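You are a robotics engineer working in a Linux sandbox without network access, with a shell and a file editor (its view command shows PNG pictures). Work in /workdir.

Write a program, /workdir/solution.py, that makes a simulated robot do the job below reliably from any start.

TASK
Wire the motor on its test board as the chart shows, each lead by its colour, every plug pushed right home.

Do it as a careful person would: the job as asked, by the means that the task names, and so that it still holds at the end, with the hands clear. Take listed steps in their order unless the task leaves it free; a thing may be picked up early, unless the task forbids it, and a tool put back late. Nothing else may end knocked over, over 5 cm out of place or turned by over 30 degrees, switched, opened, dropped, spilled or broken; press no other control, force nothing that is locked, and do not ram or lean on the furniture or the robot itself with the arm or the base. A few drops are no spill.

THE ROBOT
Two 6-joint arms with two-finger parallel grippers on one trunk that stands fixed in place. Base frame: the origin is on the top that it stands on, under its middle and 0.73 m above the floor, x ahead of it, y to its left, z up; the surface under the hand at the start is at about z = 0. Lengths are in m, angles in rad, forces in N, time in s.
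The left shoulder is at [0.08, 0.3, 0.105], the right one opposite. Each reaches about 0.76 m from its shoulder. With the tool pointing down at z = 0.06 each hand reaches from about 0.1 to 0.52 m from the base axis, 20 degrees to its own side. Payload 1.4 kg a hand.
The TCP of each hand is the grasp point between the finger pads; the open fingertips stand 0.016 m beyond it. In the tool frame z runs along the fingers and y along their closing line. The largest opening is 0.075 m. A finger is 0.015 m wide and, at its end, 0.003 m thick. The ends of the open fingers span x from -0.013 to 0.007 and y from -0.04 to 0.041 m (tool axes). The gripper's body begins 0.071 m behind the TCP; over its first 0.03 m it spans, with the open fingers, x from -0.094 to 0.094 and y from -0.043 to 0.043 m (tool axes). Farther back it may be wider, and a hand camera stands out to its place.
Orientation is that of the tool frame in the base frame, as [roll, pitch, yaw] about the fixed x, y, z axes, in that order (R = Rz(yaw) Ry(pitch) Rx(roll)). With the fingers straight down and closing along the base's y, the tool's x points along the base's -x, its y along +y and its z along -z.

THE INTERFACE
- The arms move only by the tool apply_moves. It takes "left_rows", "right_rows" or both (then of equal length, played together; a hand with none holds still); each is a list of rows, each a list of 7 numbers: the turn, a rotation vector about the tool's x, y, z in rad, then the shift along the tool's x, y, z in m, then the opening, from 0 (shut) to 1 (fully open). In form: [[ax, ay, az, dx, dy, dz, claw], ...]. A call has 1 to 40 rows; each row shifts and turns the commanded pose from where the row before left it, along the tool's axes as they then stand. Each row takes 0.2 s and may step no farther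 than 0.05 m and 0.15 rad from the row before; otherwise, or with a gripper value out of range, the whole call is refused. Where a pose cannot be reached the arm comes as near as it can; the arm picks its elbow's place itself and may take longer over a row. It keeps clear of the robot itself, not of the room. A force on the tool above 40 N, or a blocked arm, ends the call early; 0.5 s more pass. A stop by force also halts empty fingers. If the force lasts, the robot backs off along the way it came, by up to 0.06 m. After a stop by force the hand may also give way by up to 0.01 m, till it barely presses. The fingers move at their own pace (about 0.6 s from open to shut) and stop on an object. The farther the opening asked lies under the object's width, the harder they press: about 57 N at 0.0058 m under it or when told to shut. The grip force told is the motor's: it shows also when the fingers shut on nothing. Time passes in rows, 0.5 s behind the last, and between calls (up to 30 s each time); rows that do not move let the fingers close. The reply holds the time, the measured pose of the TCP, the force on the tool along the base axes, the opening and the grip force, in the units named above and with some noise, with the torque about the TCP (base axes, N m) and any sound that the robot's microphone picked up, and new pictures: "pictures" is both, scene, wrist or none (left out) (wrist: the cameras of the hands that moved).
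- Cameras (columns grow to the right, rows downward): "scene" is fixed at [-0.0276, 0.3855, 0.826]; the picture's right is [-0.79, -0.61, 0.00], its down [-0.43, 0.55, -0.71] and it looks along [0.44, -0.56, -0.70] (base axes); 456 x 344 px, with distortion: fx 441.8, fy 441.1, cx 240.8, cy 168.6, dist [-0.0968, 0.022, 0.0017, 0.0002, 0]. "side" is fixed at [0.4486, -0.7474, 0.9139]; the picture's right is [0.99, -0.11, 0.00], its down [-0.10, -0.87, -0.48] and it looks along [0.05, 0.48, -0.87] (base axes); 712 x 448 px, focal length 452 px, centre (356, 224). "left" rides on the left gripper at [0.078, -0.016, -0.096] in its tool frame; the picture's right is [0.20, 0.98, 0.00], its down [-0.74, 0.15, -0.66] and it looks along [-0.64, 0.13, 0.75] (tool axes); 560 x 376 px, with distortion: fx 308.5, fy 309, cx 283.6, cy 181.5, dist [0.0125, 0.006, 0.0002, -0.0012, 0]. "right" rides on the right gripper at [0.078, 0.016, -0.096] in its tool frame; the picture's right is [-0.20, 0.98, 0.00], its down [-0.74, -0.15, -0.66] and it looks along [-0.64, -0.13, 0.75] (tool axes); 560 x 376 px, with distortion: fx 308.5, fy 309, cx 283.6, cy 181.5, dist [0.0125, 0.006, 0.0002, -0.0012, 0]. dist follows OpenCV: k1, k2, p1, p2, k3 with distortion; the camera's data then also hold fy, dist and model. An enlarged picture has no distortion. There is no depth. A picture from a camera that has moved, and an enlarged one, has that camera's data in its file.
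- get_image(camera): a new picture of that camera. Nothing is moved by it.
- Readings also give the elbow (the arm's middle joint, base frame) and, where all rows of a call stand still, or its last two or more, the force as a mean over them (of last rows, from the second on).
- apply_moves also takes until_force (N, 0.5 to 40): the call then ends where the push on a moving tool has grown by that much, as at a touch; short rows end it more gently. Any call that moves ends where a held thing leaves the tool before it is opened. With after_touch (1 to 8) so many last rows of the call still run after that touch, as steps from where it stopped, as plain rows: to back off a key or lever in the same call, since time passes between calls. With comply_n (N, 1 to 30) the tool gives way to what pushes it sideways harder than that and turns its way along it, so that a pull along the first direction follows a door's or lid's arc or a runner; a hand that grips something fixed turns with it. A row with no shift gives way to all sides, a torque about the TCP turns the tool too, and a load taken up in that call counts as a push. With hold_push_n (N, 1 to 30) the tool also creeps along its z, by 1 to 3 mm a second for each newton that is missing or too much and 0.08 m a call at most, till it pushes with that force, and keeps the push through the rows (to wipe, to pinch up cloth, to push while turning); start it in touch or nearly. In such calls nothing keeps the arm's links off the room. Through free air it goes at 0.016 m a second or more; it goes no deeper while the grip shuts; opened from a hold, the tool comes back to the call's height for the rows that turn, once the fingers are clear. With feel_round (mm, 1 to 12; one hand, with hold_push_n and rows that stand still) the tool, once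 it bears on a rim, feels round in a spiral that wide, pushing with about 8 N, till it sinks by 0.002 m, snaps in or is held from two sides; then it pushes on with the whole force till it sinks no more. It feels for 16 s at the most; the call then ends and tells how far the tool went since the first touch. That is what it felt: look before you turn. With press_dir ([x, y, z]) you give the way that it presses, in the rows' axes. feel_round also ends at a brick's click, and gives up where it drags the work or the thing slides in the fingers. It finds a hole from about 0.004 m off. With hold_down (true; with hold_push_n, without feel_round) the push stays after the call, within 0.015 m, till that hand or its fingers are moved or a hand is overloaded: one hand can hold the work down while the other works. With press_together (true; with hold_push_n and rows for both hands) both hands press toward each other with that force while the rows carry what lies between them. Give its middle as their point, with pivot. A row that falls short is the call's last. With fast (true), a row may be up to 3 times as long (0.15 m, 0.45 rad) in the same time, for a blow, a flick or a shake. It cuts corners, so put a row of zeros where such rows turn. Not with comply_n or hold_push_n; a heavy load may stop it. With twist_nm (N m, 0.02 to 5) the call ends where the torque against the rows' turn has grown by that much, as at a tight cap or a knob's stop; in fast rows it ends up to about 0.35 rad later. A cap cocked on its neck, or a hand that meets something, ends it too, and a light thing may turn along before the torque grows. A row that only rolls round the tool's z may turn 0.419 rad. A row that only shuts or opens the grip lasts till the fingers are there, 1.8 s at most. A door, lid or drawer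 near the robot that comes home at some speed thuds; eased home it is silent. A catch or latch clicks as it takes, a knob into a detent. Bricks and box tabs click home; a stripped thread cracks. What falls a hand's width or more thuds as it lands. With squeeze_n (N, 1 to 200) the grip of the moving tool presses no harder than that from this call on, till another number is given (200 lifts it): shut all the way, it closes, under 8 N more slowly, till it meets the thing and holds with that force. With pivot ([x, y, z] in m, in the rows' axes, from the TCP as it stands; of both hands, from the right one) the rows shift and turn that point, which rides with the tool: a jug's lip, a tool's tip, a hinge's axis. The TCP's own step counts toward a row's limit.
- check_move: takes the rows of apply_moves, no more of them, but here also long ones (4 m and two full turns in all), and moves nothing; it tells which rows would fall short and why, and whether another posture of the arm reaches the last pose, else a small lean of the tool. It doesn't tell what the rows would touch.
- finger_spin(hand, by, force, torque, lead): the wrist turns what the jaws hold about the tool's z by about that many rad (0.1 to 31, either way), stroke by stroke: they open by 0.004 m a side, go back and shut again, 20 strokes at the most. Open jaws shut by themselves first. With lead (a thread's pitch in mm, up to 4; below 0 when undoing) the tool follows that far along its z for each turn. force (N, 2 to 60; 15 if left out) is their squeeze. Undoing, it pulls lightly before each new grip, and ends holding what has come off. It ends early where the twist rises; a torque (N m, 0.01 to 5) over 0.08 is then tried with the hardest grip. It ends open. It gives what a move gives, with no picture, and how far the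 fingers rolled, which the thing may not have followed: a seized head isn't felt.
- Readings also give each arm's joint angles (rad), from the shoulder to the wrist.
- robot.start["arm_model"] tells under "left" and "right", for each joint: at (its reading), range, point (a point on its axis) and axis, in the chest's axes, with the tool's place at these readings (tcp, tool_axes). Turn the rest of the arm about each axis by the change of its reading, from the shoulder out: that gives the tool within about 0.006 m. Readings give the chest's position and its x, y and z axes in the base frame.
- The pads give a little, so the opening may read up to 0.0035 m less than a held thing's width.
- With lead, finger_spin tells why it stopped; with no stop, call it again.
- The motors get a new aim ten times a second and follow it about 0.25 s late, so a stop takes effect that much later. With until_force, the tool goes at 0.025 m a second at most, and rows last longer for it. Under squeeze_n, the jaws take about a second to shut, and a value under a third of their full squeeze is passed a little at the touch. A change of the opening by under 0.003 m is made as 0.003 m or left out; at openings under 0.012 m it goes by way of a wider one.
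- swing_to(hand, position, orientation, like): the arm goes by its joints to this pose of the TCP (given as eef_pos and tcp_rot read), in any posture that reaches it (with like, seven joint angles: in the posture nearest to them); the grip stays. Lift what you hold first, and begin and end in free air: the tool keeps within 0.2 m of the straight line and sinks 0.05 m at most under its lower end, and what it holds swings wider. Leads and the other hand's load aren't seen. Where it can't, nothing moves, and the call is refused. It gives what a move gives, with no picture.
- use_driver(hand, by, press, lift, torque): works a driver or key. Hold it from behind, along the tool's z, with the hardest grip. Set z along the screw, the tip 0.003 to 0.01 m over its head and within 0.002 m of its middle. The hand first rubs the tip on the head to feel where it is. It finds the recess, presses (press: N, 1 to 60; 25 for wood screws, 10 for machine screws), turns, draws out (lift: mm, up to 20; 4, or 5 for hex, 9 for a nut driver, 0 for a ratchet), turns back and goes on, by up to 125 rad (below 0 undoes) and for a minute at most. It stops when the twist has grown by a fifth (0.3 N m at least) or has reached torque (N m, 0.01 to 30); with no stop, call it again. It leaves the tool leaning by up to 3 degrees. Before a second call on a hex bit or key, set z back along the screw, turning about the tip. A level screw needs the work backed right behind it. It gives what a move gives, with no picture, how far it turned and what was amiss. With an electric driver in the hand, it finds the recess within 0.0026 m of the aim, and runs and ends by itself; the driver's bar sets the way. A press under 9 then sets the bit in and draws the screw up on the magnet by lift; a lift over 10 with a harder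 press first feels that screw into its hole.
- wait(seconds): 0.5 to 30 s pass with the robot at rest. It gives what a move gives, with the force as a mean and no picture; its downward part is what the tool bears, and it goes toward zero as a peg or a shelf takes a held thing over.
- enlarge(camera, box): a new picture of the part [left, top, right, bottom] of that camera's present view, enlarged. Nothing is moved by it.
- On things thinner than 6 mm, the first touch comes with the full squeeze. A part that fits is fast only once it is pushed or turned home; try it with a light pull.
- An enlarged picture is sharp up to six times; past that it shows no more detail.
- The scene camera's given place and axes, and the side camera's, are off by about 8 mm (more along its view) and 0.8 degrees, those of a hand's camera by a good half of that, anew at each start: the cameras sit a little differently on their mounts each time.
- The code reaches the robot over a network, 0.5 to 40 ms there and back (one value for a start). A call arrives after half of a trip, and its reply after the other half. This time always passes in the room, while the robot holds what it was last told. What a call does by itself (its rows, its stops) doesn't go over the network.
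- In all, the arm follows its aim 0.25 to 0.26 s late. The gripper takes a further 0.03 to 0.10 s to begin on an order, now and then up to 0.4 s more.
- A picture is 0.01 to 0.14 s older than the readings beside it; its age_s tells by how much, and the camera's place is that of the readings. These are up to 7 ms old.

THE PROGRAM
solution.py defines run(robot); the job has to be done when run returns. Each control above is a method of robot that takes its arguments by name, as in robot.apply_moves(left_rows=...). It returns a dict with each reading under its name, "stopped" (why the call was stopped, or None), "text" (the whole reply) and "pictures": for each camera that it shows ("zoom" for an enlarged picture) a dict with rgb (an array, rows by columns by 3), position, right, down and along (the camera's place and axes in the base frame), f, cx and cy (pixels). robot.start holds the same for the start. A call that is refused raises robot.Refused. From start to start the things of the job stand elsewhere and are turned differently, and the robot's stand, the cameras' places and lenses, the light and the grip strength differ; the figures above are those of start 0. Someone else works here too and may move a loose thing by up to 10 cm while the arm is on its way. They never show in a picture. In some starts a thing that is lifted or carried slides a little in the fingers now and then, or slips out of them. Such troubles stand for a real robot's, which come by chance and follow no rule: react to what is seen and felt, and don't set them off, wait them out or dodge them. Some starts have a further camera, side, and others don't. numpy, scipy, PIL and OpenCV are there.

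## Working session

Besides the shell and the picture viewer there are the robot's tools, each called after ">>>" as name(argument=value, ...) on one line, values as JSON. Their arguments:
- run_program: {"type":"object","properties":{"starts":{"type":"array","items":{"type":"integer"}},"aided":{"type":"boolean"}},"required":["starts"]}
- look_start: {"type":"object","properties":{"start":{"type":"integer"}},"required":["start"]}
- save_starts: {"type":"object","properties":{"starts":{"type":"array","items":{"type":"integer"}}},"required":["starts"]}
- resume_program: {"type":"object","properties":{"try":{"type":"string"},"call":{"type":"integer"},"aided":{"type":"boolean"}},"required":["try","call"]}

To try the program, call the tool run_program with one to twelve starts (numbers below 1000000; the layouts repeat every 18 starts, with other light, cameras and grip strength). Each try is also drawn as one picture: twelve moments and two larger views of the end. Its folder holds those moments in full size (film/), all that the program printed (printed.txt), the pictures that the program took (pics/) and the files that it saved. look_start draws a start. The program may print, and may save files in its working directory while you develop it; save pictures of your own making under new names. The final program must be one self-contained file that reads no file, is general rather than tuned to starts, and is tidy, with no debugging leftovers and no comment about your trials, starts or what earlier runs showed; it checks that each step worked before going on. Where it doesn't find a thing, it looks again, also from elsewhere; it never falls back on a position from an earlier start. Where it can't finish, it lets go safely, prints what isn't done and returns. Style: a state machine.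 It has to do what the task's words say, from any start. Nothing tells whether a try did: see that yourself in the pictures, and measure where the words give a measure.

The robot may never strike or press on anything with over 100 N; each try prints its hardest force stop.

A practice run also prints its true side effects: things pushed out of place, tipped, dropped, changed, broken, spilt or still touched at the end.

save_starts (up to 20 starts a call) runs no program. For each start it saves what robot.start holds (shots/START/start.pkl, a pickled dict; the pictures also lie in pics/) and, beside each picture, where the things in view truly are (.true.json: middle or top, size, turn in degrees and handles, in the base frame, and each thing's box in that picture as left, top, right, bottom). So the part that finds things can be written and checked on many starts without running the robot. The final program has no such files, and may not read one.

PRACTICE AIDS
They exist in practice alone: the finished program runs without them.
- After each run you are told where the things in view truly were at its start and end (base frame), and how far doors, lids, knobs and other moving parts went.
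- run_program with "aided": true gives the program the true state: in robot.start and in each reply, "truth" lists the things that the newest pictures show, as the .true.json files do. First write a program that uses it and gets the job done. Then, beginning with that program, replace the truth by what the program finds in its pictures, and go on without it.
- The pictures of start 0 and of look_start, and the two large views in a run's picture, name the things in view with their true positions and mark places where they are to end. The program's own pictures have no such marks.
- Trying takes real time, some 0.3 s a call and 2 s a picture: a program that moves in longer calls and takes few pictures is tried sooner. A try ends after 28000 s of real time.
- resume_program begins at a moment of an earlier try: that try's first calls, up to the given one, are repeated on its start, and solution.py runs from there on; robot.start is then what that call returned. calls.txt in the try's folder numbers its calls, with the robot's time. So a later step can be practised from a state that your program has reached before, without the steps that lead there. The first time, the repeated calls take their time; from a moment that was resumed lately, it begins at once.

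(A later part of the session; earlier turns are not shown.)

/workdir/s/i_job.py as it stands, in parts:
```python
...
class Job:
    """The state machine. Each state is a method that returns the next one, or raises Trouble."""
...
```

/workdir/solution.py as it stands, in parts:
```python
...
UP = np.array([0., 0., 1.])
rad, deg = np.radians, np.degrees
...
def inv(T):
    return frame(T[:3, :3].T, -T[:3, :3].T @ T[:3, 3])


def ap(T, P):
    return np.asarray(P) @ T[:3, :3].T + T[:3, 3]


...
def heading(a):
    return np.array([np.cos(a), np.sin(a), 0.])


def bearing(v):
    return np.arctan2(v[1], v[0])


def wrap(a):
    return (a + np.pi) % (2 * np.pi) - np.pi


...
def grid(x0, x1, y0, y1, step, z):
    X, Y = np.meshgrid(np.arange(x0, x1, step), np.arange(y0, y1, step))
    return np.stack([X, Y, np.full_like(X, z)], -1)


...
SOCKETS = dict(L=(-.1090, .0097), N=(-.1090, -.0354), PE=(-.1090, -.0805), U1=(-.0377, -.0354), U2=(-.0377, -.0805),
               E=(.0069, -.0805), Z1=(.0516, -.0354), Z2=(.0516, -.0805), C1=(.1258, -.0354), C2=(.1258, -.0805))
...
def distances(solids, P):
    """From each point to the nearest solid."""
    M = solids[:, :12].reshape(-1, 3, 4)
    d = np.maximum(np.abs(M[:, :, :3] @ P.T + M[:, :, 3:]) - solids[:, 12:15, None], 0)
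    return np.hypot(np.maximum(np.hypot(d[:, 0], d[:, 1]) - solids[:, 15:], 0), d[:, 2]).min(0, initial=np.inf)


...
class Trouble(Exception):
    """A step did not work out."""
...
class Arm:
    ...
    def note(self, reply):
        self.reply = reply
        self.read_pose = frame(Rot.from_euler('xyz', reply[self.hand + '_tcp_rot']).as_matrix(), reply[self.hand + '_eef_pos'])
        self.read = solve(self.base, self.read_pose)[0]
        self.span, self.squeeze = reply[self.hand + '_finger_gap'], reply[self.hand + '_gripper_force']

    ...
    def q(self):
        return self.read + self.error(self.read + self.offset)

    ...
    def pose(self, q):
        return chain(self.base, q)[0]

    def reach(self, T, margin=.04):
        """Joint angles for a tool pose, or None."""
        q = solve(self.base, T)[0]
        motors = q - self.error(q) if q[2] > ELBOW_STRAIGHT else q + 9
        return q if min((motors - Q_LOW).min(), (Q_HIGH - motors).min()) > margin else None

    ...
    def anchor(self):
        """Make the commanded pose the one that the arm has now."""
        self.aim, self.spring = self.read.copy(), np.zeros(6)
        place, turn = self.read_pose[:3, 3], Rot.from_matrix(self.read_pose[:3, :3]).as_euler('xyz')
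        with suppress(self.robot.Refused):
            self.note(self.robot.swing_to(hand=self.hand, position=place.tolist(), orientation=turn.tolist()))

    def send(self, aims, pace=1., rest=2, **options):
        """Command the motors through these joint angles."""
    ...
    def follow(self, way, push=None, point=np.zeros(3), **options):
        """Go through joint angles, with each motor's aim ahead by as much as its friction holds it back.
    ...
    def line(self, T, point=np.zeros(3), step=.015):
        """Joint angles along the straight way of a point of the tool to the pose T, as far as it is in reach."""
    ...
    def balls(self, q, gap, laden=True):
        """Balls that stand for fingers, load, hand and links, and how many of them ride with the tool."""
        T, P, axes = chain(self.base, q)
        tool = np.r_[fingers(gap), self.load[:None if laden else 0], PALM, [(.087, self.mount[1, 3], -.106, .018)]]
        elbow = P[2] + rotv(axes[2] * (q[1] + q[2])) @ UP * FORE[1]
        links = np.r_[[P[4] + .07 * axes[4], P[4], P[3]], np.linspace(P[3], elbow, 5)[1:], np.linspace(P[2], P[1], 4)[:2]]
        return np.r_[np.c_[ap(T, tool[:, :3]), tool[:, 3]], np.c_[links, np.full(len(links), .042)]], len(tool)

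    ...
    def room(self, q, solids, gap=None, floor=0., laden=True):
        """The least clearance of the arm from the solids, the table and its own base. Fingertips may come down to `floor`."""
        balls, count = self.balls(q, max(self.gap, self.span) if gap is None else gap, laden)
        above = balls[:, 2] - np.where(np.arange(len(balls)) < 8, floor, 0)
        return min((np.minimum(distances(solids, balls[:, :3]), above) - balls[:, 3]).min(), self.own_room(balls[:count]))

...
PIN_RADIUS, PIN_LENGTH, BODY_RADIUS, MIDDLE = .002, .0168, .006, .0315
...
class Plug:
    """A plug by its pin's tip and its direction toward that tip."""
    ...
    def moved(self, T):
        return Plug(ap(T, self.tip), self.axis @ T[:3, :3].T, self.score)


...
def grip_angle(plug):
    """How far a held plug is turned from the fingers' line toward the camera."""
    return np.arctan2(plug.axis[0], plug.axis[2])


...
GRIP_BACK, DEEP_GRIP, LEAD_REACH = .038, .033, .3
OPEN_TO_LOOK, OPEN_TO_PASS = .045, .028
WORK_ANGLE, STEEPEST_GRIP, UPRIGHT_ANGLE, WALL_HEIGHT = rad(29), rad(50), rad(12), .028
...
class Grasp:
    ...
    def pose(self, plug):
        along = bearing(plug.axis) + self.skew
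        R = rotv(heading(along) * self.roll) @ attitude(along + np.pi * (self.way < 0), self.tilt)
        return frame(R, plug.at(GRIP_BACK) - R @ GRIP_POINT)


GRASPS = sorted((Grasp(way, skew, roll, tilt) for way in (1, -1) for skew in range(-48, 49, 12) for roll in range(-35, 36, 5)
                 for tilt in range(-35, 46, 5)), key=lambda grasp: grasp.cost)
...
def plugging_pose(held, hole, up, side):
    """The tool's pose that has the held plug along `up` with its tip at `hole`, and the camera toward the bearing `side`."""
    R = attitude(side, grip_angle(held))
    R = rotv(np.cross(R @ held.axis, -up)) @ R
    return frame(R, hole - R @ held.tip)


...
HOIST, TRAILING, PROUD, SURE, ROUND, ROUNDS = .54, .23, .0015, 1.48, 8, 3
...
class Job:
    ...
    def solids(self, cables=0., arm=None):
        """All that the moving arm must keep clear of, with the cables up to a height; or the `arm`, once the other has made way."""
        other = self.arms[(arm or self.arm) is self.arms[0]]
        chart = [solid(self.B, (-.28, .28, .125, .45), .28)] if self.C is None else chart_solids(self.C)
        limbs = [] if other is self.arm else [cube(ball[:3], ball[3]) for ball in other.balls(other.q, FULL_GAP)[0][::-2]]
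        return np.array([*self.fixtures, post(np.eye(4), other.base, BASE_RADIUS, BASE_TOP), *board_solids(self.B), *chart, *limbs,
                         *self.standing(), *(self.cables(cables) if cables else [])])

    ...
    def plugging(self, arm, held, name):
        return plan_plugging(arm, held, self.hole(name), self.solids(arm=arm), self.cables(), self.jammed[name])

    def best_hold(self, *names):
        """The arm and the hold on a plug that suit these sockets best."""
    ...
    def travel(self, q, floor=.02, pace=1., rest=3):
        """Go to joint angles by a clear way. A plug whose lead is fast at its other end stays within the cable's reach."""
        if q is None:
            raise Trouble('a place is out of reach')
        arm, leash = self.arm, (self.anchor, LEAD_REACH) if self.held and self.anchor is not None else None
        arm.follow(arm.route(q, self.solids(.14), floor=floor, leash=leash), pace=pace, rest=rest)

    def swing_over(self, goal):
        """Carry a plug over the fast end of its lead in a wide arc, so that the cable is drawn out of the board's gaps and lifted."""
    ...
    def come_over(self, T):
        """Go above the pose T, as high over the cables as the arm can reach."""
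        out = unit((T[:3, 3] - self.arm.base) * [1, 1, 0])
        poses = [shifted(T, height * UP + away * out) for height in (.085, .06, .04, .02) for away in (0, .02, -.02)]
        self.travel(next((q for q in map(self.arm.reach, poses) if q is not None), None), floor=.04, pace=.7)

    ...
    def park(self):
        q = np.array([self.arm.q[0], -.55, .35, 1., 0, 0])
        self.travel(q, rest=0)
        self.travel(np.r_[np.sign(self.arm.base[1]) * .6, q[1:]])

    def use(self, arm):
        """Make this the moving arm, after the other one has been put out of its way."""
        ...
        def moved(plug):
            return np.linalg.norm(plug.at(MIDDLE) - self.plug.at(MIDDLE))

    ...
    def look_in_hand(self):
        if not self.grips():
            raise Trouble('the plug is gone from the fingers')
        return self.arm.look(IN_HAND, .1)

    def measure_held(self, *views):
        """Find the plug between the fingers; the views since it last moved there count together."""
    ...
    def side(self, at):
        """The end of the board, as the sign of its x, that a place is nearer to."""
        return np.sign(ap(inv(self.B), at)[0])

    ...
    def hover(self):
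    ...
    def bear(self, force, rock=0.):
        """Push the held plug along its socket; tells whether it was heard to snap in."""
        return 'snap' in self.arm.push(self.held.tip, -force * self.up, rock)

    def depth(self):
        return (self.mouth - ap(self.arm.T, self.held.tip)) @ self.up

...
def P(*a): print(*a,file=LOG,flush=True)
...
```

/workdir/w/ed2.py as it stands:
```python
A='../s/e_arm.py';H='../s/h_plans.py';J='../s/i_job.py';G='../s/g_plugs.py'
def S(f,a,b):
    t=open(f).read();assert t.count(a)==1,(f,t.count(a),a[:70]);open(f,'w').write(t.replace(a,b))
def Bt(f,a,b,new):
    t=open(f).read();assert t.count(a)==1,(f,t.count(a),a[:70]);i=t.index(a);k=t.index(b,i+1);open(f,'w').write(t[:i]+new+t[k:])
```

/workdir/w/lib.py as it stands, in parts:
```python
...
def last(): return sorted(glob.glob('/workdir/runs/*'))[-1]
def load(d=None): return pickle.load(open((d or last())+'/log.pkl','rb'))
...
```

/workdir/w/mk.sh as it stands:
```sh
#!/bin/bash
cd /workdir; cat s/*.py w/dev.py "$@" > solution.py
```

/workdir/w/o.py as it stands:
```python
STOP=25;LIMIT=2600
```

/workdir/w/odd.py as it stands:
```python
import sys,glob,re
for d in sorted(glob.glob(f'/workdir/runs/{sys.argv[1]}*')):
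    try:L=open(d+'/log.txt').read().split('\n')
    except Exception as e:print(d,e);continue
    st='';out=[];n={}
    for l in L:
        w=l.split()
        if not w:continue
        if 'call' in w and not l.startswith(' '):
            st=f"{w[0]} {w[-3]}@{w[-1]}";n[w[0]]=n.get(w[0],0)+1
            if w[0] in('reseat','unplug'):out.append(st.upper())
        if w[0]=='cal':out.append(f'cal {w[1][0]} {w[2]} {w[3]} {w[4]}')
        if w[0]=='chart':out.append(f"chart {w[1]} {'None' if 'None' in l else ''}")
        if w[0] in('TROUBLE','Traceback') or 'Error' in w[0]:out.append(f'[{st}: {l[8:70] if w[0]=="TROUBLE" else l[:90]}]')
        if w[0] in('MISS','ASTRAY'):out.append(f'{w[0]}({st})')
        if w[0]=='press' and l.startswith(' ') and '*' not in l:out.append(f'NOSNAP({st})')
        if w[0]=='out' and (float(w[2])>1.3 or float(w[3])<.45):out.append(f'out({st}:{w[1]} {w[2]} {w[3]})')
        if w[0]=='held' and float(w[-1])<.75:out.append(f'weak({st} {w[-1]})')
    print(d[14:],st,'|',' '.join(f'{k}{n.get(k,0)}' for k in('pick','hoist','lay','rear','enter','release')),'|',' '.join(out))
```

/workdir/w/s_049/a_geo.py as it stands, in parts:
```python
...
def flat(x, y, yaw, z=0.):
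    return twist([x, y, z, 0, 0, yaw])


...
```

```bash
cd /workdir/w; cat > e.py <<'E'
from ed2 import *
S(J,"""        alike, sure = seen and seen.axis @ self.plug.axis > .7 and moved(seen) < .02, seen and seen.score > SURE
        for rough in filter(None, (seen, self.plug) if alike or sure else (self.plug, seen)):""",
"""        likely = seen and (seen.score > SURE or seen.axis @ self.plug.axis > .7 and moved(seen) < .02)
        for rough in filter(None, (seen, self.plug) if likely else (self.plug, seen)):""")
S(J,"return seen if sure or alike and self.setbacks > 1 else None","return seen if likely and seen.score > 1.6 - .1 * self.setbacks else None")
Bt(J,"    def park(self):","    def use(",'''    def park(self):
        """Draw the arm in, and turn it away to its own side."""
        arm = self.arm
        self.travel(np.array([arm.q[0], -.55, .35, 1., 0, 0]), rest=0)
        places = [np.array([np.sign(arm.base[1]) * yaw, *folded, 0, 0]) for folded in ((.05, -.1, 1.3), (-.55, .35, 1.)) for yaw in (1.5, 1.9, 1.)]
        self.travel(next((q for q in places if arm.room(q, self.solids(.16)) > .04), None))

''')
S(J,"2 * (arm is not self.worker)\n\n        options = [(cost(arm, angle), arm, angle) for arm in self.arms for angle in rad(np.arange(-1, 48, 5))]",
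"6 * (arm is not self.worker)\n\n        options = [(cost(arm, angle), arm, angle) for arm in self.arms for angle in rad(np.arange(-3, 48, 4))]")
S(H,"""            balls, count = arm.balls(way[1] + bend, 0)""","""            balls, count = arm.balls(way[1] + .8 * bend, 0)""")
Bt(A,"    def anchor(self):","    def send(",'''    def anchor(self):
        """Make the commanded pose the one that the arm has now or, where that is refused, one a little way toward an easy posture."""
        self.aim, self.spring = self.read.copy(), np.zeros(6)
        for aim in self.read + np.outer([0, .03, .08, .2], np.r_[self.read[0], EASY_POSTURE] - self.read):
            T = self.pose(aim)
            with suppress(self.robot.Refused):
                self.note(self.robot.swing_to(hand=self.hand, position=T[:3, 3].tolist(), orientation=Rot.from_matrix(T[:3, :3]).as_euler('xyz').tolist()))
                self.aim = aim
                return
            P('  ANCHOR refused')  #D

''')
S(A,"ROCKING = ","EASY_POSTURE = (-.2, .1, 1.1, 0, 0)\nROCKING = ")
S(A,"""            if np.linalg.norm(miss) < within:
                break
""","""            if np.linalg.norm(miss) < within:
                break
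            if np.linalg.norm(miss) > .05:
                raise Trouble('the hand is far from where it should be')
""")
Bt(J,"    def lay(self):","        for _, plug in sorted(options",'''    def handy(self, plug):
        """Whether the working arm has room for a square grip on a plug that comes to rest about like this one."""
        arm, middle = self.worker, plug.at(MIDDLE)
        axes = (heading(bearing(plug.axis) + turn) for turn in rad([0, -20, 20]))
        way = (arm.reach(GRASPS[0].pose(Plug(middle + MIDDLE * axis, axis)), .08) for axis in axes)
        return all(q is not None and arm.room(q, self.solids(arm=arm), OPEN_TO_LOOK, -.02, False) > .008 for q in way)

    def lay(self):
        """Put the plug down where the working arm can take it well."""
        arm, clutter, way, options = self.arm, self.clutter(), np.sign(grip_angle(self.held)), []
        home = ap(self.B, [.25 * self.side(arm.T[:3, 3]), -.02, 0]) if self.anchor is None else self.anchor
        for at in ap(self.B, grid(-.33, .34, -.24, .1, .03, BODY_RADIUS).reshape(-1, 3)):
            free = distances(clutter, at[None])[0]
            cost = np.linalg.norm(at - home) + 3 * max(.075 - free, 0) + max(ap(inv(self.B), at)[1], 0)
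            cost += np.interp(np.linalg.norm(at - self.worker.base), [.15, .27, .38, .6], [.3, 0, 0, .3]) + .3 * np.linalg.norm(at - arm.T[:3, 3])
            if free < .015 or self.anchor is not None and np.linalg.norm(at - self.anchor) > LEAD_REACH - .03:
                continue
            for turn in rad([0, -30, 30, -60, 60, -80, 80]):
                axis = heading(bearing(self.worker.base - at) + turn)
                plug, bent = Plug(at + MIDDLE * axis, axis), 0 if self.anchor is None else abs(wrap(bearing(axis) - bearing(at - self.anchor)))
                options.append((cost + .03 * abs(turn) + .08 * bent + .25 * (not self.handy(plug)), plug))
''')
S(J,"""        self.plug, self.upright, self.landed, self.failed = plug, False, None, []
""","""        self.plug, self.upright, self.landed, self.failed = plug, False, None, []
        self.rearings, self.misses = REARINGS * (grasp.square and grasp.way > 0 and arm is self.worker), 0
""")
S(J,"""        self.held_views, self.upright = [], True
""","""        self.held_views, self.upright, self.rearings, self.misses = [], True, 0, 0
""")
S(J,"HOIST, TRAILING, PROUD, SURE, ROUND, ROUNDS = .54, .23, .0015, 1.48, 8, 3","HOIST, TRAILING, PROUD, SURE = .54, .23, .0015, 1.48\nROUND, ROUNDS, REARINGS = 8, 3, 3")
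S(J,"""        if arm is not self.worker or not self.grasp.square or self.grasp.way < 0:
            return self.lay
        best, hold = self.best_hold(self.socket)
        angle = min(grip_angle(hold), WORK_ANGLE) if best is arm else WORK_ANGLE
""","""        if not self.rearings:
            return self.lay
        best, hold = self.best_hold(self.socket)
        angle = np.clip(grip_angle(hold), rad(16) if self.spares() else -1, WORK_ANGLE) if best is arm else WORK_ANGLE
        angle -= rad(3) * (self.anchor is not None)
""")
S(J,"""        self.upright = True
        if self.anchor is None and self.landed !=""","""        self.rearings -= 1
        self.upright = grip_angle(self.held) < (rad(40) if self.rearings > 1 else STEEPEST_GRIP)
        if not self.upright:
            return self.rear
        if self.anchor is None and self.landed !=""")
S(J,"""        if grip_angle(plug) > STEEPEST_GRIP:
            raise Trouble('the plug lies across the fingers')
""","")
Bt(J,"    def hover(self):","    def aim(self):",'''    def hover(self):
        """Bring the plug over its socket, till it sits in the fingers as it was thought to."""
        arm, hole = self.arm, self.hole(self.socket)
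        for _ in range(4):
            angle = grip_angle(self.held)
            if angle > STEEPEST_GRIP:
                return self.rear
            cost, self.bearing = self.plugging(arm, self.held, self.socket)
            P('  plugging', arm.hand, round(cost, 2), self.bearing and round(deg(wrap(self.bearing - bearing(arm.base - hole)))))  #D
            if self.bearing is None:
                return self.relay
            self.swing_over(hole)
            self.come_over(plugging_pose(self.held, hole, UP, self.bearing))
            first = self.look_in_hand()
            arm.follow(arm.line(plugging_pose(self.held, hole + .015 * UP, UP, self.bearing), self.held.tip), pace=.5, rest=3)
            self.measure_held(first, self.look_in_hand())
            if abs(grip_angle(self.held) - angle) < rad(6):
                return self.aim
        raise Trouble('the plug keeps turning in the fingers')

    def spares(self):
        return [name for name in SOCKETS if name not in self.seated and name not in self.wiring[self.colour]]

    def relay(self):
        """The plug is held too much askew for its socket: set it into a spare one, where it can be gripped anew."""
        arm, hold = self.best_hold(self.socket)
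        costs = {name: self.plugging(self.arm, self.held, name)[0] + self.plugging(arm, hold, name)[0] +
                 10 * np.linalg.norm(self.hole(name) - self.hole(self.socket)) for name in self.spares()}
        if min(costs.values(), default=np.inf) == np.inf:
            return self.rear if grip_angle(self.held) > grip_angle(hold) else self.lay
        self.socket = min(costs, key=costs.get)
        return self.hover

''')
S(J,"""        if self.depth() > .0065:
            return self.press
        self.misses += 1
        self.bear(1.5)
""","""        if self.depth() > .0065:
            self.misses = 0
            return self.press
        self.misses, self.held_views, angle = self.misses + 1, [], grip_angle(self.held)
        self.bear(1.5)
""")
S(J,"""            raise Trouble('the pin does not find the socket')
""","""            raise Trouble('the pin does not find the socket')
        if abs(grip_angle(self.held) - angle) > rad(5):
            return self.hover
""")
E
python3 e.py; cd ..; bash w/mk.sh w/o.py; cat w/t51.py; python3 -c "import ast;ast.parse(open('solution.py').read())"
```

```text
exec(open('/workdir/w/lib.py').read())
class Rb:
    start=pickle.load(open('/workdir/shots/1/start.pkl','rb'))
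for name,(x,y,yaw) in dict(l17=(.254,.168,-84),l10=(.273,.171,-83),l11=(.265,.177,-84)).items():
    job=Job(Rb);job.B=flat(x,y,rad(yaw));job.worker=job.arm=job.arms[0];job.seated=dict(L='brown',U1='brown',N='blue',U2='blue',E='green');job.socket='PE'
    print(name,job.hole('PE'),np.linalg.norm((job.hole('PE')-job.arm.base)[:2]))
    for arm in job.arms:
        out=[]
        for a in range(-20,50,5):
            c,b=job.plugging(arm,held_plug(rad(a)),'PE')
            out.append(f'{a}:{c:.1f}'+('' if b is None else f'@{deg(wrap(b-bearing(arm.base-job.hole("PE")))):.0f}'))
        print(' ',arm.hand,*out)
```

```bash
cd /workdir/w; cat > e.py <<'E'
from ed2 import *
S(J,"def handy(self, plug):","def handy(self, plug, solids):")
S(J,"arm.room(q, self.solids(arm=arm), OPEN_TO_LOOK, -.02, False)","arm.room(q, solids, OPEN_TO_LOOK, -.02, False)")
S(J,"self.handy(plug))","self.handy(plug, solids))")
S(J,"""        home = ap(self.B, [.25 * self.side(arm.T[:3, 3]), -.02, 0]) if self.anchor is None else self.anchor
""","""        home = ap(self.B, [.25 * self.side(arm.T[:3, 3]), -.02, 0]) if self.anchor is None else self.anchor
        solids = self.solids(arm=self.worker)
""")
D='dev.py'
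S(D,"REC=[];","")
S(D,"def save(): pickle.dump(REC,open('log.pkl','wb'));","""class Rec:
    f=open('log.pks','wb')
    def append(s,r): pickle.dump(r,s.f);s.f.flush()
REC=Rec()
def save(): """)
S('lib.py',"def load(d=None): return pickle.load(open((d or last())+'/log.pkl','rb'))","""def load(d=None):
    d=d or last()
    if os.path.exists(d+'/log.pkl'):return pickle.load(open(d+'/log.pkl','rb'))
    f=open(d+'/log.pks','rb');R=[]
    while True:
        try:R.append(pickle.load(f))
        except Exception:return R""")
E
python3 e.py; cd ..; bash w/mk.sh w/o.py; python3 w/t51.py; cat > w/t63.py <<'E'
exec(open('/workdir/w/lib.py').read())
def P(*a):print(*a)
class Rb:
    start=pickle.load(open('/workdir/shots/1/start.pkl','rb'))
for name,(x,y,yaw) in dict(l17=(.254,.168,-84),l10=(.273,.171,-83),l11=(.265,.177,-84)).items():
    job=Job(Rb);job.B=flat(x,y,rad(yaw));job.worker=job.arm=job.arms[0];job.seated=dict(L='brown',U1='brown',N='blue',U2='blue',E='green');job.socket='PE'
    t=time.time();job.best_hold('PE');job.best_hold('Z2','PE');job.best_hold('C2','PE');print(time.time()-t)
    t=time.time();s=job.solids(arm=job.worker)
    for yy in np.arange(.09,-.25,-.03):
        print(''.join(str(sum(job.handy(Plug(at+MIDDLE*heading(bearing(job.worker.base-at)+tn),heading(bearing(job.worker.base-at)+tn)),s) for tn in rad([0,-30,30,-60,60,-80,80]))) for at in [ap(job.B,[xx,yy,.006]) for xx in np.arange(-.33,.34,.03)]))
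    print(time.time()-t)
E
python3 w/t63.py
```

```text
l17 [0.1625 0.268  0.05  ] 0.10742770681625151
  left -20:inf -15:inf -10:inf -5:1.6@50 0:1.8@60 5:2.0@50 10:inf 15:inf 20:inf 25:inf 30:inf 35:inf 40:inf 45:inf
  right -20:inf -15:inf -10:inf -5:inf 0:inf 5:inf 10:inf 15:inf 20:inf 25:inf 30:inf 35:inf 40:1.9@-10 45:1.9@-10
l10 [0.1798 0.2694 0.05  ] 0.12366772111919014
  left -20:inf -15:inf -10:1.2@30 -5:1.3@40 0:1.2@50 5:0.8@50 10:1.4@50 15:1.9@-80 20:inf 25:inf 30:inf 35:inf 40:inf 45:inf
  right -20:inf -15:inf -10:inf -5:inf 0:inf 5:inf 10:inf 15:inf 20:inf 25:inf 30:inf 35:inf 40:1.1@-20 45:1.1@-10
l11 [0.1735 0.277  0.05  ] 0.11585570713444879
  left -20:inf -15:inf -10:inf -5:1.4@40 0:1.3@50 5:1.4@50 10:inf 15:inf 20:inf 25:inf 30:inf 35:inf 40:inf 45:inf
  right -20:inf -15:inf -10:inf -5:inf 0:inf 5:inf 10:inf 15:inf 20:inf 25:inf 30:inf 35:inf 40:1.4@-10 45:1.3@-10
  hold ('PE',) left -3 3.5
  hold ('Z2', 'PE') left -3 4.25
  hold ('C2', 'PE') left -3 3.87
18.215287923812866
10000000000000000000000
21100000000000000000000
43220000000000000032000
64321000000000000042100
75432000000000000057200
77722000000000000057400
77420000000000000067410
76300000000000000145310
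75300000000000000003310
74100000000000000001200
75300000002110000001100
76100000001210000000000
2.3430335521698
  hold ('PE',) left 5 2.44
  hold ('Z2', 'PE') left 5 2.99
  hold ('C2', 'PE') left 5 2.78
10.310394763946533
10000000000000000000000
21100000000000000000000
43210000000000000031000
54321000000000000042000
75432000000000000057200
77742000000000000057200
77521000000000000057400
77310000000000000267410
75300000001000000034310
74100000000000000003210
74100000003221000001200
75200000002100000001000
2.9994747638702393
  hold ('PE',) left 1 2.97
  hold ('Z2', 'PE') left 1 3.58
  hold ('C2', 'PE') left 1 3.29
13.976842880249023
10000000000000000000000
21100000000000000000000
43220000000000000032000
64321000000000000043100
75432000000000000057400
77752000000000000057420
77721000000000000057710
77310000000000000255510
77300000000000000014310
75300000000000000001210
75300000001222000001100
77200000001210000000000
2.099769115447998
```

>>> run_program(starts=[64,71,47,54,41,40,89,82])

```text
start 64: the program ran to its end; ended at 29 s after 31 calls; force stops 3, the hardest at 44 N; side effects: none; picture: runs/052_start64/film.png
truly, at the start (base frame, m): brown lead middle [0.428, -0.277, 0.002]; brown plug middle [0.394, -0.168, 0.006], turned 14.0 degrees; brown plug middle [0.43, -0.163, 0.006], turned 10.0 degrees; blue lead middle [0.139, -0.177, 0.002]; blue plug middle [0.124, -0.063, 0.006], turned 1.0 degrees; blue plug middle [0.16, -0.064, 0.006], turned 1.0 degrees; green lead middle [0.502, -0.275, 0.002]; green plug middle [0.495, -0.16, 0.006], turned 0.0 degrees; green plug middle [0.531, -0.164, 0.006], turned -4.0 degrees; red lead middle [0.33, -0.227, 0.002]; red plug middle [0.314, -0.114, 0.006], turned 71.0 degrees; red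 plug middle [0.35, -0.114, 0.006], turned 174.0 degrees; white lead middle [0.226, -0.206, 0.002]; white plug middle [0.224, -0.091, 0.006], turned -2.0 degrees; white plug middle [0.26, -0.096, 0.006], turned -6.0 degrees; motor test board middle [0.273, 0.171, 0.048], turned -83.0 degrees
truly, at the end (base frame, m): brown lead middle [0.428, -0.277, 0.002]; brown plug middle [0.394, -0.168, 0.006], turned 14.0 degrees; brown plug middle [0.43, -0.163, 0.006], turned 10.0 degrees; blue lead middle [0.139, -0.177, 0.002]; blue plug middle [0.124, -0.063, 0.006], turned 1.0 degrees; blue plug middle [0.16, -0.064, 0.006], turned 1.0 degrees; green lead middle [0.502, -0.275, 0.002]; green plug middle [0.495, -0.16, 0.006], turned 0.0 degrees; green plug middle [0.531, -0.164, 0.006], turned -4.0 degrees; red lead middle [0.33, -0.227, 0.002]; red plug middle [0.314, -0.114, 0.006], turned 71.0 degrees; red plug middle [0.35, -0.114, 0.006], turned 174.0 degrees; white lead middle [0.226, -0.206, 0.002]; white plug middle [0.224, -0.091, 0.006], turned -2.0 degrees; white plug middle [0.26, -0.096, 0.006], turned -6.0 degrees; motor test board middle [0.273, 0.171, 0.048], turned -83.0 degrees
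Not done: the board or the chart was not made out, so nothing is wired.

start 71: the program ran to its end; ended at 27 s after 31 calls; force stops 2, the hardest at 40 N; side effects: none; picture: runs/052_start71/film.png
truly, at the start (base frame, m): brown lead middle [0.392, -0.247, 0.004]; brown plug middle [0.398, -0.132, 0.006], turned -9.0 degrees; brown plug middle [0.433, -0.141, 0.006], turned -11.0 degrees; blue lead middle [0.135, -0.175, 0.002]; blue plug middle [0.126, -0.061, 0.006], turned -2.0 degrees; blue plug middle [0.162, -0.064, 0.006], turned -2.0 degrees; green lead middle [0.46, -0.228, 0.002]; green plug middle [0.472, -0.113, 0.006], turned 160.0 degrees; green plug middle [0.506, -0.124, 0.006], turned -9.0 degrees; red lead middle [0.388, -0.175, 0.002]; red plug middle [0.374, -0.067, 0.006], turned 171.0 degrees; red plug middle [0.409, -0.058, 0.006], turned 17.0 degrees; white lead middle [0.221, -0.197, 0.002]; white plug middle [0.22, -0.082, 0.006], turned -3.0 degrees; white plug middle [0.256, -0.088, 0.006], turned -7.0 degrees; wiring chart middle [0.549, 0.158, 0.133], turned -85.0 degrees
truly, at the end (base frame, m): brown lead middle [0.392, -0.247, 0.004]; brown plug middle [0.398, -0.132, 0.006], turned -9.0 degrees; brown plug middle [0.433, -0.141, 0.006], turned -11.0 degrees; blue lead middle [0.135, -0.175, 0.002]; blue plug middle [0.126, -0.061, 0.006], turned -2.0 degrees; blue plug middle [0.162, -0.064, 0.006], turned -2.0 degrees; green lead middle [0.46, -0.228, 0.002]; green plug middle [0.472, -0.113, 0.006], turned 160.0 degrees; green plug middle [0.506, -0.124, 0.006], turned -9.0 degrees; red lead middle [0.388, -0.175, 0.002]; red plug middle [0.374, -0.067, 0.006], turned 171.0 degrees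; red plug middle [0.409, -0.058, 0.006], turned 17.0 degrees; white lead middle [0.221, -0.197, 0.002]; white plug middle [0.22, -0.082, 0.006], turned -3.0 degrees; white plug middle [0.256, -0.088, 0.006], turned -7.0 degrees; wiring chart middle [0.549, 0.158, 0.133], turned -85.0 degrees
Not done: the board or the chart was not made out, so nothing is wired.

start 47: the program ran to its end; ended at 27 s after 29 calls; force stops 3, the hardest at 44 N; side effects: none; picture: runs/052_start47/film.png
truly, at the start (base frame, m): brown lead middle [0.416, -0.27, 0.002]; brown plug middle [0.389, -0.158, 0.006], turned 10.0 degrees; brown plug middle [0.425, -0.156, 0.006], turned 6.0 degrees; blue lead middle [0.233, -0.16, 0.002]; blue plug middle [0.213, -0.048, 0.006], turned 5.0 degrees; blue plug middle [0.248, -0.045, 0.006], turned 5.0 degrees; green lead middle [0.564, -0.196, 0.002]; green plug middle [0.507, -0.096, 0.006], turned 26.0 degrees; green plug middle [0.541, -0.084, 0.006], turned 22.0 degrees; red lead middle [0.344, -0.164, 0.004]; red plug middle [0.375, -0.052, 0.006], turned -29.0 degrees; red plug middle [0.407, -0.07, 0.006], turned -30.0 degrees; white lead middle [0.32, -0.272, 0.002]; white plug middle [0.261, -0.174, 0.006], turned 26.0 degrees; white plug middle [0.294, -0.16, 0.006], turned 23.0 degrees; wiring chart middle [0.526, 0.219, 0.133], turned -93.0 degrees
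truly, at the end (base frame, m): brown lead middle [0.416, -0.27, 0.002]; brown plug middle [0.389, -0.158, 0.006], turned 10.0 degrees; brown plug middle [0.425, -0.156, 0.006], turned 6.0 degrees; blue lead middle [0.233, -0.16, 0.002]; blue plug middle [0.213, -0.048, 0.006], turned 5.0 degrees; blue plug middle [0.248, -0.045, 0.006], turned 5.0 degrees; green lead middle [0.564, -0.196, 0.002]; green plug middle [0.507, -0.096, 0.006], turned 26.0 degrees; green plug middle [0.541, -0.084, 0.006], turned 22.0 degrees; red lead middle [0.344, -0.164, 0.004]; red plug middle [0.375, -0.052, 0.006], turned -29.0 degrees; red plug middle [0.407, -0.07, 0.006], turned -30.0 degrees; white lead middle [0.32, -0.272, 0.002]; white plug middle [0.261, -0.174, 0.006], turned 26.0 degrees; white plug middle [0.294, -0.16, 0.006], turned 23.0 degrees; wiring chart middle [0.526, 0.219, 0.133], turned -93.0 degrees
Not done: the board or the chart was not made out, so nothing is wired.

start 54: the program ran to its end; ended at 27 s after 30 calls; force stops 3, the hardest at 40 N; side effects: none; picture: runs/052_start54/film.png
truly, at the start (base frame, m): brown lead middle [0.694, -0.322, 0.002]; brown plug middle [0.597, -0.26, 0.006], turned 55.0 degrees; brown plug middle [0.621, -0.233, 0.006], turned 50.0 degrees; blue lead middle [0.467, -0.482, 0.002]; blue plug middle [0.357, -0.451, 0.006], turned 67.0 degrees; blue plug middle [0.372, -0.418, 0.006], turned 67.0 degrees; green lead middle [0.72, -0.214, 0.002]; green plug middle [0.657, -0.118, 0.006], turned 30.0 degrees; green plug middle [0.69, -0.103, 0.006], turned 26.0 degrees; red lead middle [0.623, -0.364, 0.002]; red plug middle [0.53, -0.297, 0.006], turned 117.0 degrees; red plug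 middle [0.555, -0.272, 0.006], turned -141.0 degrees; white lead middle [0.555, -0.437, 0.002]; white plug middle [0.476, -0.354, 0.006], turned 41.0 degrees; white plug middle [0.505, -0.334, 0.006], turned 37.0 degrees; motor test board middle [0.353, -0.159, 0.048], turned -47.0 degrees
truly, at the end (base frame, m): brown lead middle [0.694, -0.322, 0.002]; brown plug middle [0.597, -0.26, 0.006], turned 55.0 degrees; brown plug middle [0.621, -0.233, 0.006], turned 50.0 degrees; blue lead middle [0.467, -0.482, 0.002]; blue plug middle [0.357, -0.451, 0.006], turned 67.0 degrees; blue plug middle [0.372, -0.418, 0.006], turned 67.0 degrees; green lead middle [0.72, -0.214, 0.002]; green plug middle [0.657, -0.118, 0.006], turned 30.0 degrees; green plug middle [0.69, -0.103, 0.006], turned 26.0 degrees; red lead middle [0.623, -0.364, 0.002]; red plug middle [0.53, -0.297, 0.006], turned 117.0 degrees; red plug middle [0.555, -0.272, 0.006], turned -141.0 degrees; white lead middle [0.555, -0.437, 0.002]; white plug middle [0.476, -0.354, 0.006], turned 41.0 degrees; white plug middle [0.505, -0.334, 0.006], turned 37.0 degrees; motor test board middle [0.353, -0.159, 0.048], turned -47.0 degrees
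Not done: the board or the chart was not made out, so nothing is wired.

start 41: the program ran to its end; ended at 1527 s after 1419 calls; force stops 1, the hardest at 40 N; side effects: none; picture: runs/052_start41/film.png
truly, at the start (base frame, m): brown lead middle [0.663, -0.293, 0.002]; brown plug middle [0.568, -0.229, 0.006], turned 53.0 degrees; brown plug middle [0.593, -0.202, 0.006], turned 49.0 degrees; blue lead middle [0.491, -0.441, 0.002]; blue plug middle [0.401, -0.371, 0.006], turned 45.0 degrees; blue plug middle [0.427, -0.346, 0.006], turned 45.0 degrees; green lead middle [0.701, -0.246, 0.002]; green plug middle [0.609, -0.177, 0.006], turned 50.0 degrees; red lead middle [0.626, -0.357, 0.002]; red plug middle [0.534, -0.29, 0.006], turned 108.0 degrees; red plug middle [0.559, -0.264, 0.006], turned -141.0 degrees; white lead middle [0.578, -0.399, 0.002]; white plug middle [0.48, -0.339, 0.006], turned 55.0 degrees; white plug middle [0.503, -0.311, 0.006], turned 51.0 degrees; motor test board middle [0.335, -0.139, 0.048], turned -46.0 degrees; wiring chart middle [0.479, 0.072, 0.133], turned -50.0 degrees
truly, at the end (base frame, m): brown lead middle [0.348, -0.099, 0.1]; brown plug middle [0.284, -0.137, 0.061], turned -162.0 degrees; brown plug middle [0.267, -0.054, 0.061], turned 159.0 degrees; blue lead middle [0.313, -0.132, 0.097]; blue plug middle [0.234, -0.086, 0.061], turned 28.0 degrees; blue plug middle [0.252, -0.168, 0.061], turned -179.0 degrees; green lead middle [0.204, -0.149, 0.08]; green plug middle [0.283, -0.2, 0.061], turned -141.0 degrees; green plug middle [0.202, -0.117, 0.061], turned 18.0 degrees; red lead middle [0.429, -0.199, 0.083]; red plug middle [0.398, -0.253, 0.061], turned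 174.0 degrees; red plug middle [0.346, -0.2, 0.061], turned 133.0 degrees; white lead middle [0.345, -0.288, 0.058]; white plug middle [0.314, -0.232, 0.061], turned -12.0 degrees; white plug middle [0.365, -0.285, 0.061], turned 168.0 degrees

start 40: the program ran to its end; ended at 29 s after 31 calls; force stops 0; side effects: none; picture: runs/052_start40/film.png
truly, at the start (base frame, m): brown lead middle [0.416, -0.293, 0.004]; brown plug middle [0.368, -0.187, 0.006], turned 11.0 degrees; brown plug middle [0.429, -0.175, 0.006], turned 6.0 degrees; blue lead middle [0.18, -0.202, 0.002]; blue plug middle [0.13, -0.1, 0.006], turned 21.0 degrees; blue plug middle [0.149, -0.092, 0.006], turned 24.0 degrees; green lead middle [0.472, -0.211, 0.002]; green plug middle [0.464, -0.097, 0.006], turned 0.0 degrees; green plug middle [0.5, -0.1, 0.006], turned -3.0 degrees; red lead middle [0.383, -0.216, 0.002]; red plug middle [0.351, -0.103, 0.006], turned -177.0 degrees; red plug middle [0.387, -0.104, 0.006], turned 167.0 degrees; white lead middle [0.221, -0.187, 0.004]; white plug middle [0.242, -0.072, 0.006], turned -17.0 degrees; white plug middle [0.263, -0.084, 0.006], turned -11.0 degrees; wiring chart middle [0.528, 0.176, 0.133], turned -92.0 degrees
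truly, at the end (base frame, m): brown lead middle [0.416, -0.293, 0.004]; brown plug middle [0.368, -0.187, 0.006], turned 11.0 degrees; brown plug middle [0.429, -0.175, 0.006], turned 6.0 degrees; blue lead middle [0.18, -0.202, 0.002]; blue plug middle [0.13, -0.1, 0.006], turned 21.0 degrees; blue plug middle [0.149, -0.092, 0.006], turned 24.0 degrees; green lead middle [0.472, -0.211, 0.002]; green plug middle [0.464, -0.097, 0.006], turned 0.0 degrees; green plug middle [0.5, -0.1, 0.006], turned -3.0 degrees; red lead middle [0.383, -0.216, 0.002]; red plug middle [0.351, -0.103, 0.006], turned -177.0 degrees; red plug middle [0.387, -0.104, 0.006], turned 167.0 degrees; white lead middle [0.221, -0.187, 0.004]; white plug middle [0.242, -0.072, 0.006], turned -17.0 degrees; white plug middle [0.263, -0.084, 0.006], turned -11.0 degrees; wiring chart middle [0.528, 0.176, 0.133], turned -92.0 degrees
Not done: the board or the chart was not made out, so nothing is wired.

start 89: the program ran to its end; ended at 27 s after 30 calls; force stops 2, the hardest at 40 N; side effects: none; picture: runs/052_start89/film.png
truly, at the start (base frame, m): brown lead middle [0.392, -0.247, 0.004]; brown plug middle [0.398, -0.132, 0.006], turned -9.0 degrees; brown plug middle [0.433, -0.141, 0.006], turned -11.0 degrees; blue lead middle [0.135, -0.175, 0.002]; blue plug middle [0.126, -0.061, 0.006], turned -2.0 degrees; blue plug middle [0.162, -0.064, 0.006], turned -2.0 degrees; green lead middle [0.46, -0.228, 0.002]; green plug middle [0.472, -0.113, 0.006], turned 160.0 degrees; green plug middle [0.506, -0.124, 0.006], turned -9.0 degrees; red lead middle [0.388, -0.175, 0.002]; red plug middle [0.374, -0.067, 0.006], turned 171.0 degrees; red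 plug middle [0.409, -0.058, 0.006], turned 17.0 degrees; white lead middle [0.221, -0.197, 0.002]; white plug middle [0.22, -0.082, 0.006], turned -3.0 degrees; white plug middle [0.256, -0.088, 0.006], turned -7.0 degrees; wiring chart middle [0.549, 0.158, 0.133], turned -85.0 degrees
truly, at the end (base frame, m): brown lead middle [0.392, -0.247, 0.004]; brown plug middle [0.398, -0.132, 0.006], turned -9.0 degrees; brown plug middle [0.433, -0.141, 0.006], turned -11.0 degrees; blue lead middle [0.135, -0.175, 0.002]; blue plug middle [0.126, -0.061, 0.006], turned -2.0 degrees; blue plug middle [0.162, -0.064, 0.006], turned -2.0 degrees; green lead middle [0.46, -0.228, 0.002]; green plug middle [0.472, -0.113, 0.006], turned 160.0 degrees; green plug middle [0.506, -0.124, 0.006], turned -9.0 degrees; red lead middle [0.388, -0.175, 0.002]; red plug middle [0.374, -0.067, 0.006], turned 171.0 degrees; red plug middle [0.409, -0.058, 0.006], turned 17.0 degrees; white lead middle [0.221, -0.197, 0.002]; white plug middle [0.22, -0.082, 0.006], turned -3.0 degrees; white plug middle [0.256, -0.088, 0.006], turned -7.0 degrees; wiring chart middle [0.549, 0.158, 0.133], turned -85.0 degrees
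Not done: the board or the chart was not made out, so nothing is wired.

start 82: the program ran to its end; ended at 29 s after 31 calls; force stops 4, the hardest at 43 N; side effects: none; picture: runs/052_start82/film.png
truly, at the start (base frame, m): brown lead middle [0.428, -0.277, 0.002]; brown plug middle [0.394, -0.168, 0.006], turned 14.0 degrees; brown plug middle [0.43, -0.163, 0.006], turned 10.0 degrees; blue lead middle [0.139, -0.177, 0.002]; blue plug middle [0.124, -0.063, 0.006], turned 1.0 degrees; blue plug middle [0.16, -0.064, 0.006], turned 1.0 degrees; green lead middle [0.502, -0.275, 0.002]; green plug middle [0.495, -0.16, 0.006], turned 0.0 degrees; green plug middle [0.531, -0.164, 0.006], turned -4.0 degrees; red lead middle [0.33, -0.227, 0.002]; red plug middle [0.314, -0.114, 0.006], turned 71.0 degrees; red plug middle [0.35, -0.114, 0.006], turned 174.0 degrees; white lead middle [0.226, -0.206, 0.002]; white plug middle [0.224, -0.091, 0.006], turned -2.0 degrees; white plug middle [0.26, -0.096, 0.006], turned -6.0 degrees; motor test board middle [0.273, 0.171, 0.048], turned -83.0 degrees
truly, at the end (base frame, m): brown lead middle [0.428, -0.277, 0.002]; brown plug middle [0.394, -0.168, 0.006], turned 14.0 degrees; brown plug middle [0.43, -0.163, 0.006], turned 10.0 degrees; blue lead middle [0.139, -0.177, 0.002]; blue plug middle [0.124, -0.063, 0.006], turned 1.0 degrees; blue plug middle [0.16, -0.064, 0.006], turned 1.0 degrees; green lead middle [0.502, -0.275, 0.002]; green plug middle [0.495, -0.16, 0.006], turned 0.0 degrees; green plug middle [0.531, -0.164, 0.006], turned -4.0 degrees; red lead middle [0.33, -0.227, 0.002]; red plug middle [0.314, -0.114, 0.006], turned 71.0 degrees; red plug middle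 [0.35, -0.114, 0.006], turned 174.0 degrees; white lead middle [0.226, -0.206, 0.002]; white plug middle [0.224, -0.091, 0.006], turned -2.0 degrees; white plug middle [0.26, -0.096, 0.006], turned -6.0 degrees; motor test board middle [0.273, 0.171, 0.048], turned -83.0 degrees
Not done: the board or the chart was not made out, so nothing is wired.
```

```bash
cd /workdir; for s in 64 54 40; do cat runs/052_start$s/log.txt | cut -c1-200; done; cat w/t56.py; python3 w/t56.py 052_start64 0 40 right; python3 w/odd.py 052_start41
```

```text
find_board  None call 0
TROUBLE a move was stopped: stopped in row 14 (right hand): the arm was blocked; the commanded pose is now the measured one
find_board  None call 8
TROUBLE a move was stopped: stopped in row 7 (right hand): the force on the tool passed its limit at 44 N (the readings are from after the stop); the commanded pose is now the measured one
find_board  None call 16
TROUBLE a move was stopped: stopped in row 7 (right hand): the force on the tool passed its limit at 40 N (the readings are from after the stop); the commanded pose is now the measured one
finish  None call 24
TROUBLE a move was stopped: stopped in row 6 (right hand): the force on the tool passed its limit at 42 N (the readings are from after the stop); the commanded pose is now the measured one
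cpu 8.616296547
find_board  None call 0
TROUBLE a move was stopped: stopped in row 11 (left hand): the force on the tool passed its limit at 40 N (the readings are from after the stop); the commanded pose is now the measured one
find_board  None call 8
TROUBLE a move was stopped: stopped in row 9 (left hand): the force on the tool passed its limit at 40 N (the readings are from after the stop); the commanded pose is now the measured one
find_board  None call 16
TROUBLE a move was stopped: stopped in row 6 (left hand): the force on the tool passed its limit at 40 N (the readings are from after the stop); the commanded pose is now the measured one
finish  None call 24
cpu 8.824265385
find_board  None call 0
TROUBLE a move was stopped: stopped in row 14 (right hand): the arm was blocked (forearm on something outside); the commanded pose is now the measured one
find_board  None call 8
TROUBLE a move was stopped: stopped in row 8 (right hand): the arm was blocked (forearm on something outside); the commanded pose is now the measured one
find_board  None call 16
TROUBLE a move was stopped: stopped in row 6 (right hand): the arm was blocked (forearm on something outside); the commanded pose is now the measured one
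finish  None call 24
TROUBLE a move was stopped: stopped in row 6 (right hand): the arm was blocked (forearm on something outside); the commanded pose is now the measured one
cpu 8.738150885
exec(open('/workdir/w/lib.py').read())
d=sorted(glob.glob(f'/workdir/runs/{sys.argv[1]}*'))[0];C,A=pickle.load(open(d+'/calls.pkl','rb'));h=sys.argv[4] if len(sys.argv)>4 else 'left'
for n,name,args,odd,r in C:
    if int(sys.argv[2])<=n<=int(sys.argv[3]):
        print(n,name[:5],args.get(h+'_rows',''),np.round(r[h+'_eef_pos'],3),np.round(r[h+'_joint angles'],2),np.round(r[h+'_contact_force']),' '.join(odd)[:110])
2 swing  [ 0.398 -0.294  0.122] [0.01 0.45 0.   1.28 1.42 1.56 0.02] [ 0.  1. -1.] 
4 apply 8 [ 0.3   -0.298  0.242] [ 0.01 -0.57  0.    1.91  1.02  1.58  0.  ] [-0. -0.  2.] 
5 swing  [ 0.303 -0.298  0.243] [ 0.01 -0.57  0.    1.91  1.01  1.58  0.  ] [ 0.  0. -0.] 
7 apply 18 [ 0.226 -0.488  0.243] [-1.02 -0.18  0.    1.54  1.4   1.28 -0.09] [-0.  1.  0.] 
10 swing  [ 0.227 -0.487  0.243] [-1.02 -0.18  0.    1.53  1.4   1.28 -0.09] [0. 1. 0.] 
12 apply 6 [ 0.188 -0.505  0.241] [-1.02 -0.56  0.    1.9   1.02  1.56  0.  ] [ 1. -0.  1.] 
13 swing  [ 0.189 -0.508  0.242] [-1.02 -0.56  0.    1.9   1.01  1.57  0.  ] [ 1.  0. -0.] 
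15 apply 10 [ 0.158 -0.501  0.253] [-1.27 -0.26  0.    1.54  1.46  1.35 -0.04] [-1.  0. -0.] 
18 swing  [ 0.16  -0.499  0.253] [-1.26 -0.27  0.    1.55  1.45  1.34 -0.04] [ 0.  2. -1.] 
20 apply 5 [ 0.13  -0.529  0.238] [-1.28 -0.56  0.    1.91  1.03  1.56  0.  ] [0. 0. 0.] 
21 swing  [ 0.13  -0.532  0.24 ] [-1.28 -0.56  0.    1.91  1.01  1.57  0.  ] [-1. -0. -1.] 
23 apply 9 [ 0.123 -0.508  0.254] [-1.37 -0.28  0.    1.54  1.47  1.45  0.  ] [ 0. -0. -0.] 
25 swing  [ 0.123 -0.508  0.254] [-1.37 -0.29  0.    1.54  1.47  1.45  0.  ] [-0.  0.  1.] 
27 apply 5 [ 0.109 -0.535  0.239] [-1.37 -0.56  0.    1.9   1.03  1.57 -0.  ] [-1. -1.  1.] 
28 swing  [ 0.109 -0.539  0.242] [-1.37 -0.56  0.    1.9   1.01  1.57 -0.  ] [-0. -0.  1.] 
30 apply 8 [ 0.106 -0.514  0.256] [-1.41 -0.27  0.    1.52  1.48  1.51  0.02] [-0.  1.  2.] 
052_start41 finish None@1414 | pick14 hoist6 lay1 rear14 enter11 release11 | [find_board None@0: a move was stopped: stopped in row 10 (left hand): the force o] cal r 9 0.8 True chart 0.85  [rear L@186: a move was stopped: stopped in row 5 (right hand): the held th] [plan L@231: the brown plug is out of reach] [plan L@241: the brown plug is out of reach] UNPLUG L@242 [rear U2@464: a move was stopped: stopped in row 7 (right hand): the held th] [rear E@767: a move was stopped: stopped in row 8 (right hand): the held th]
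```

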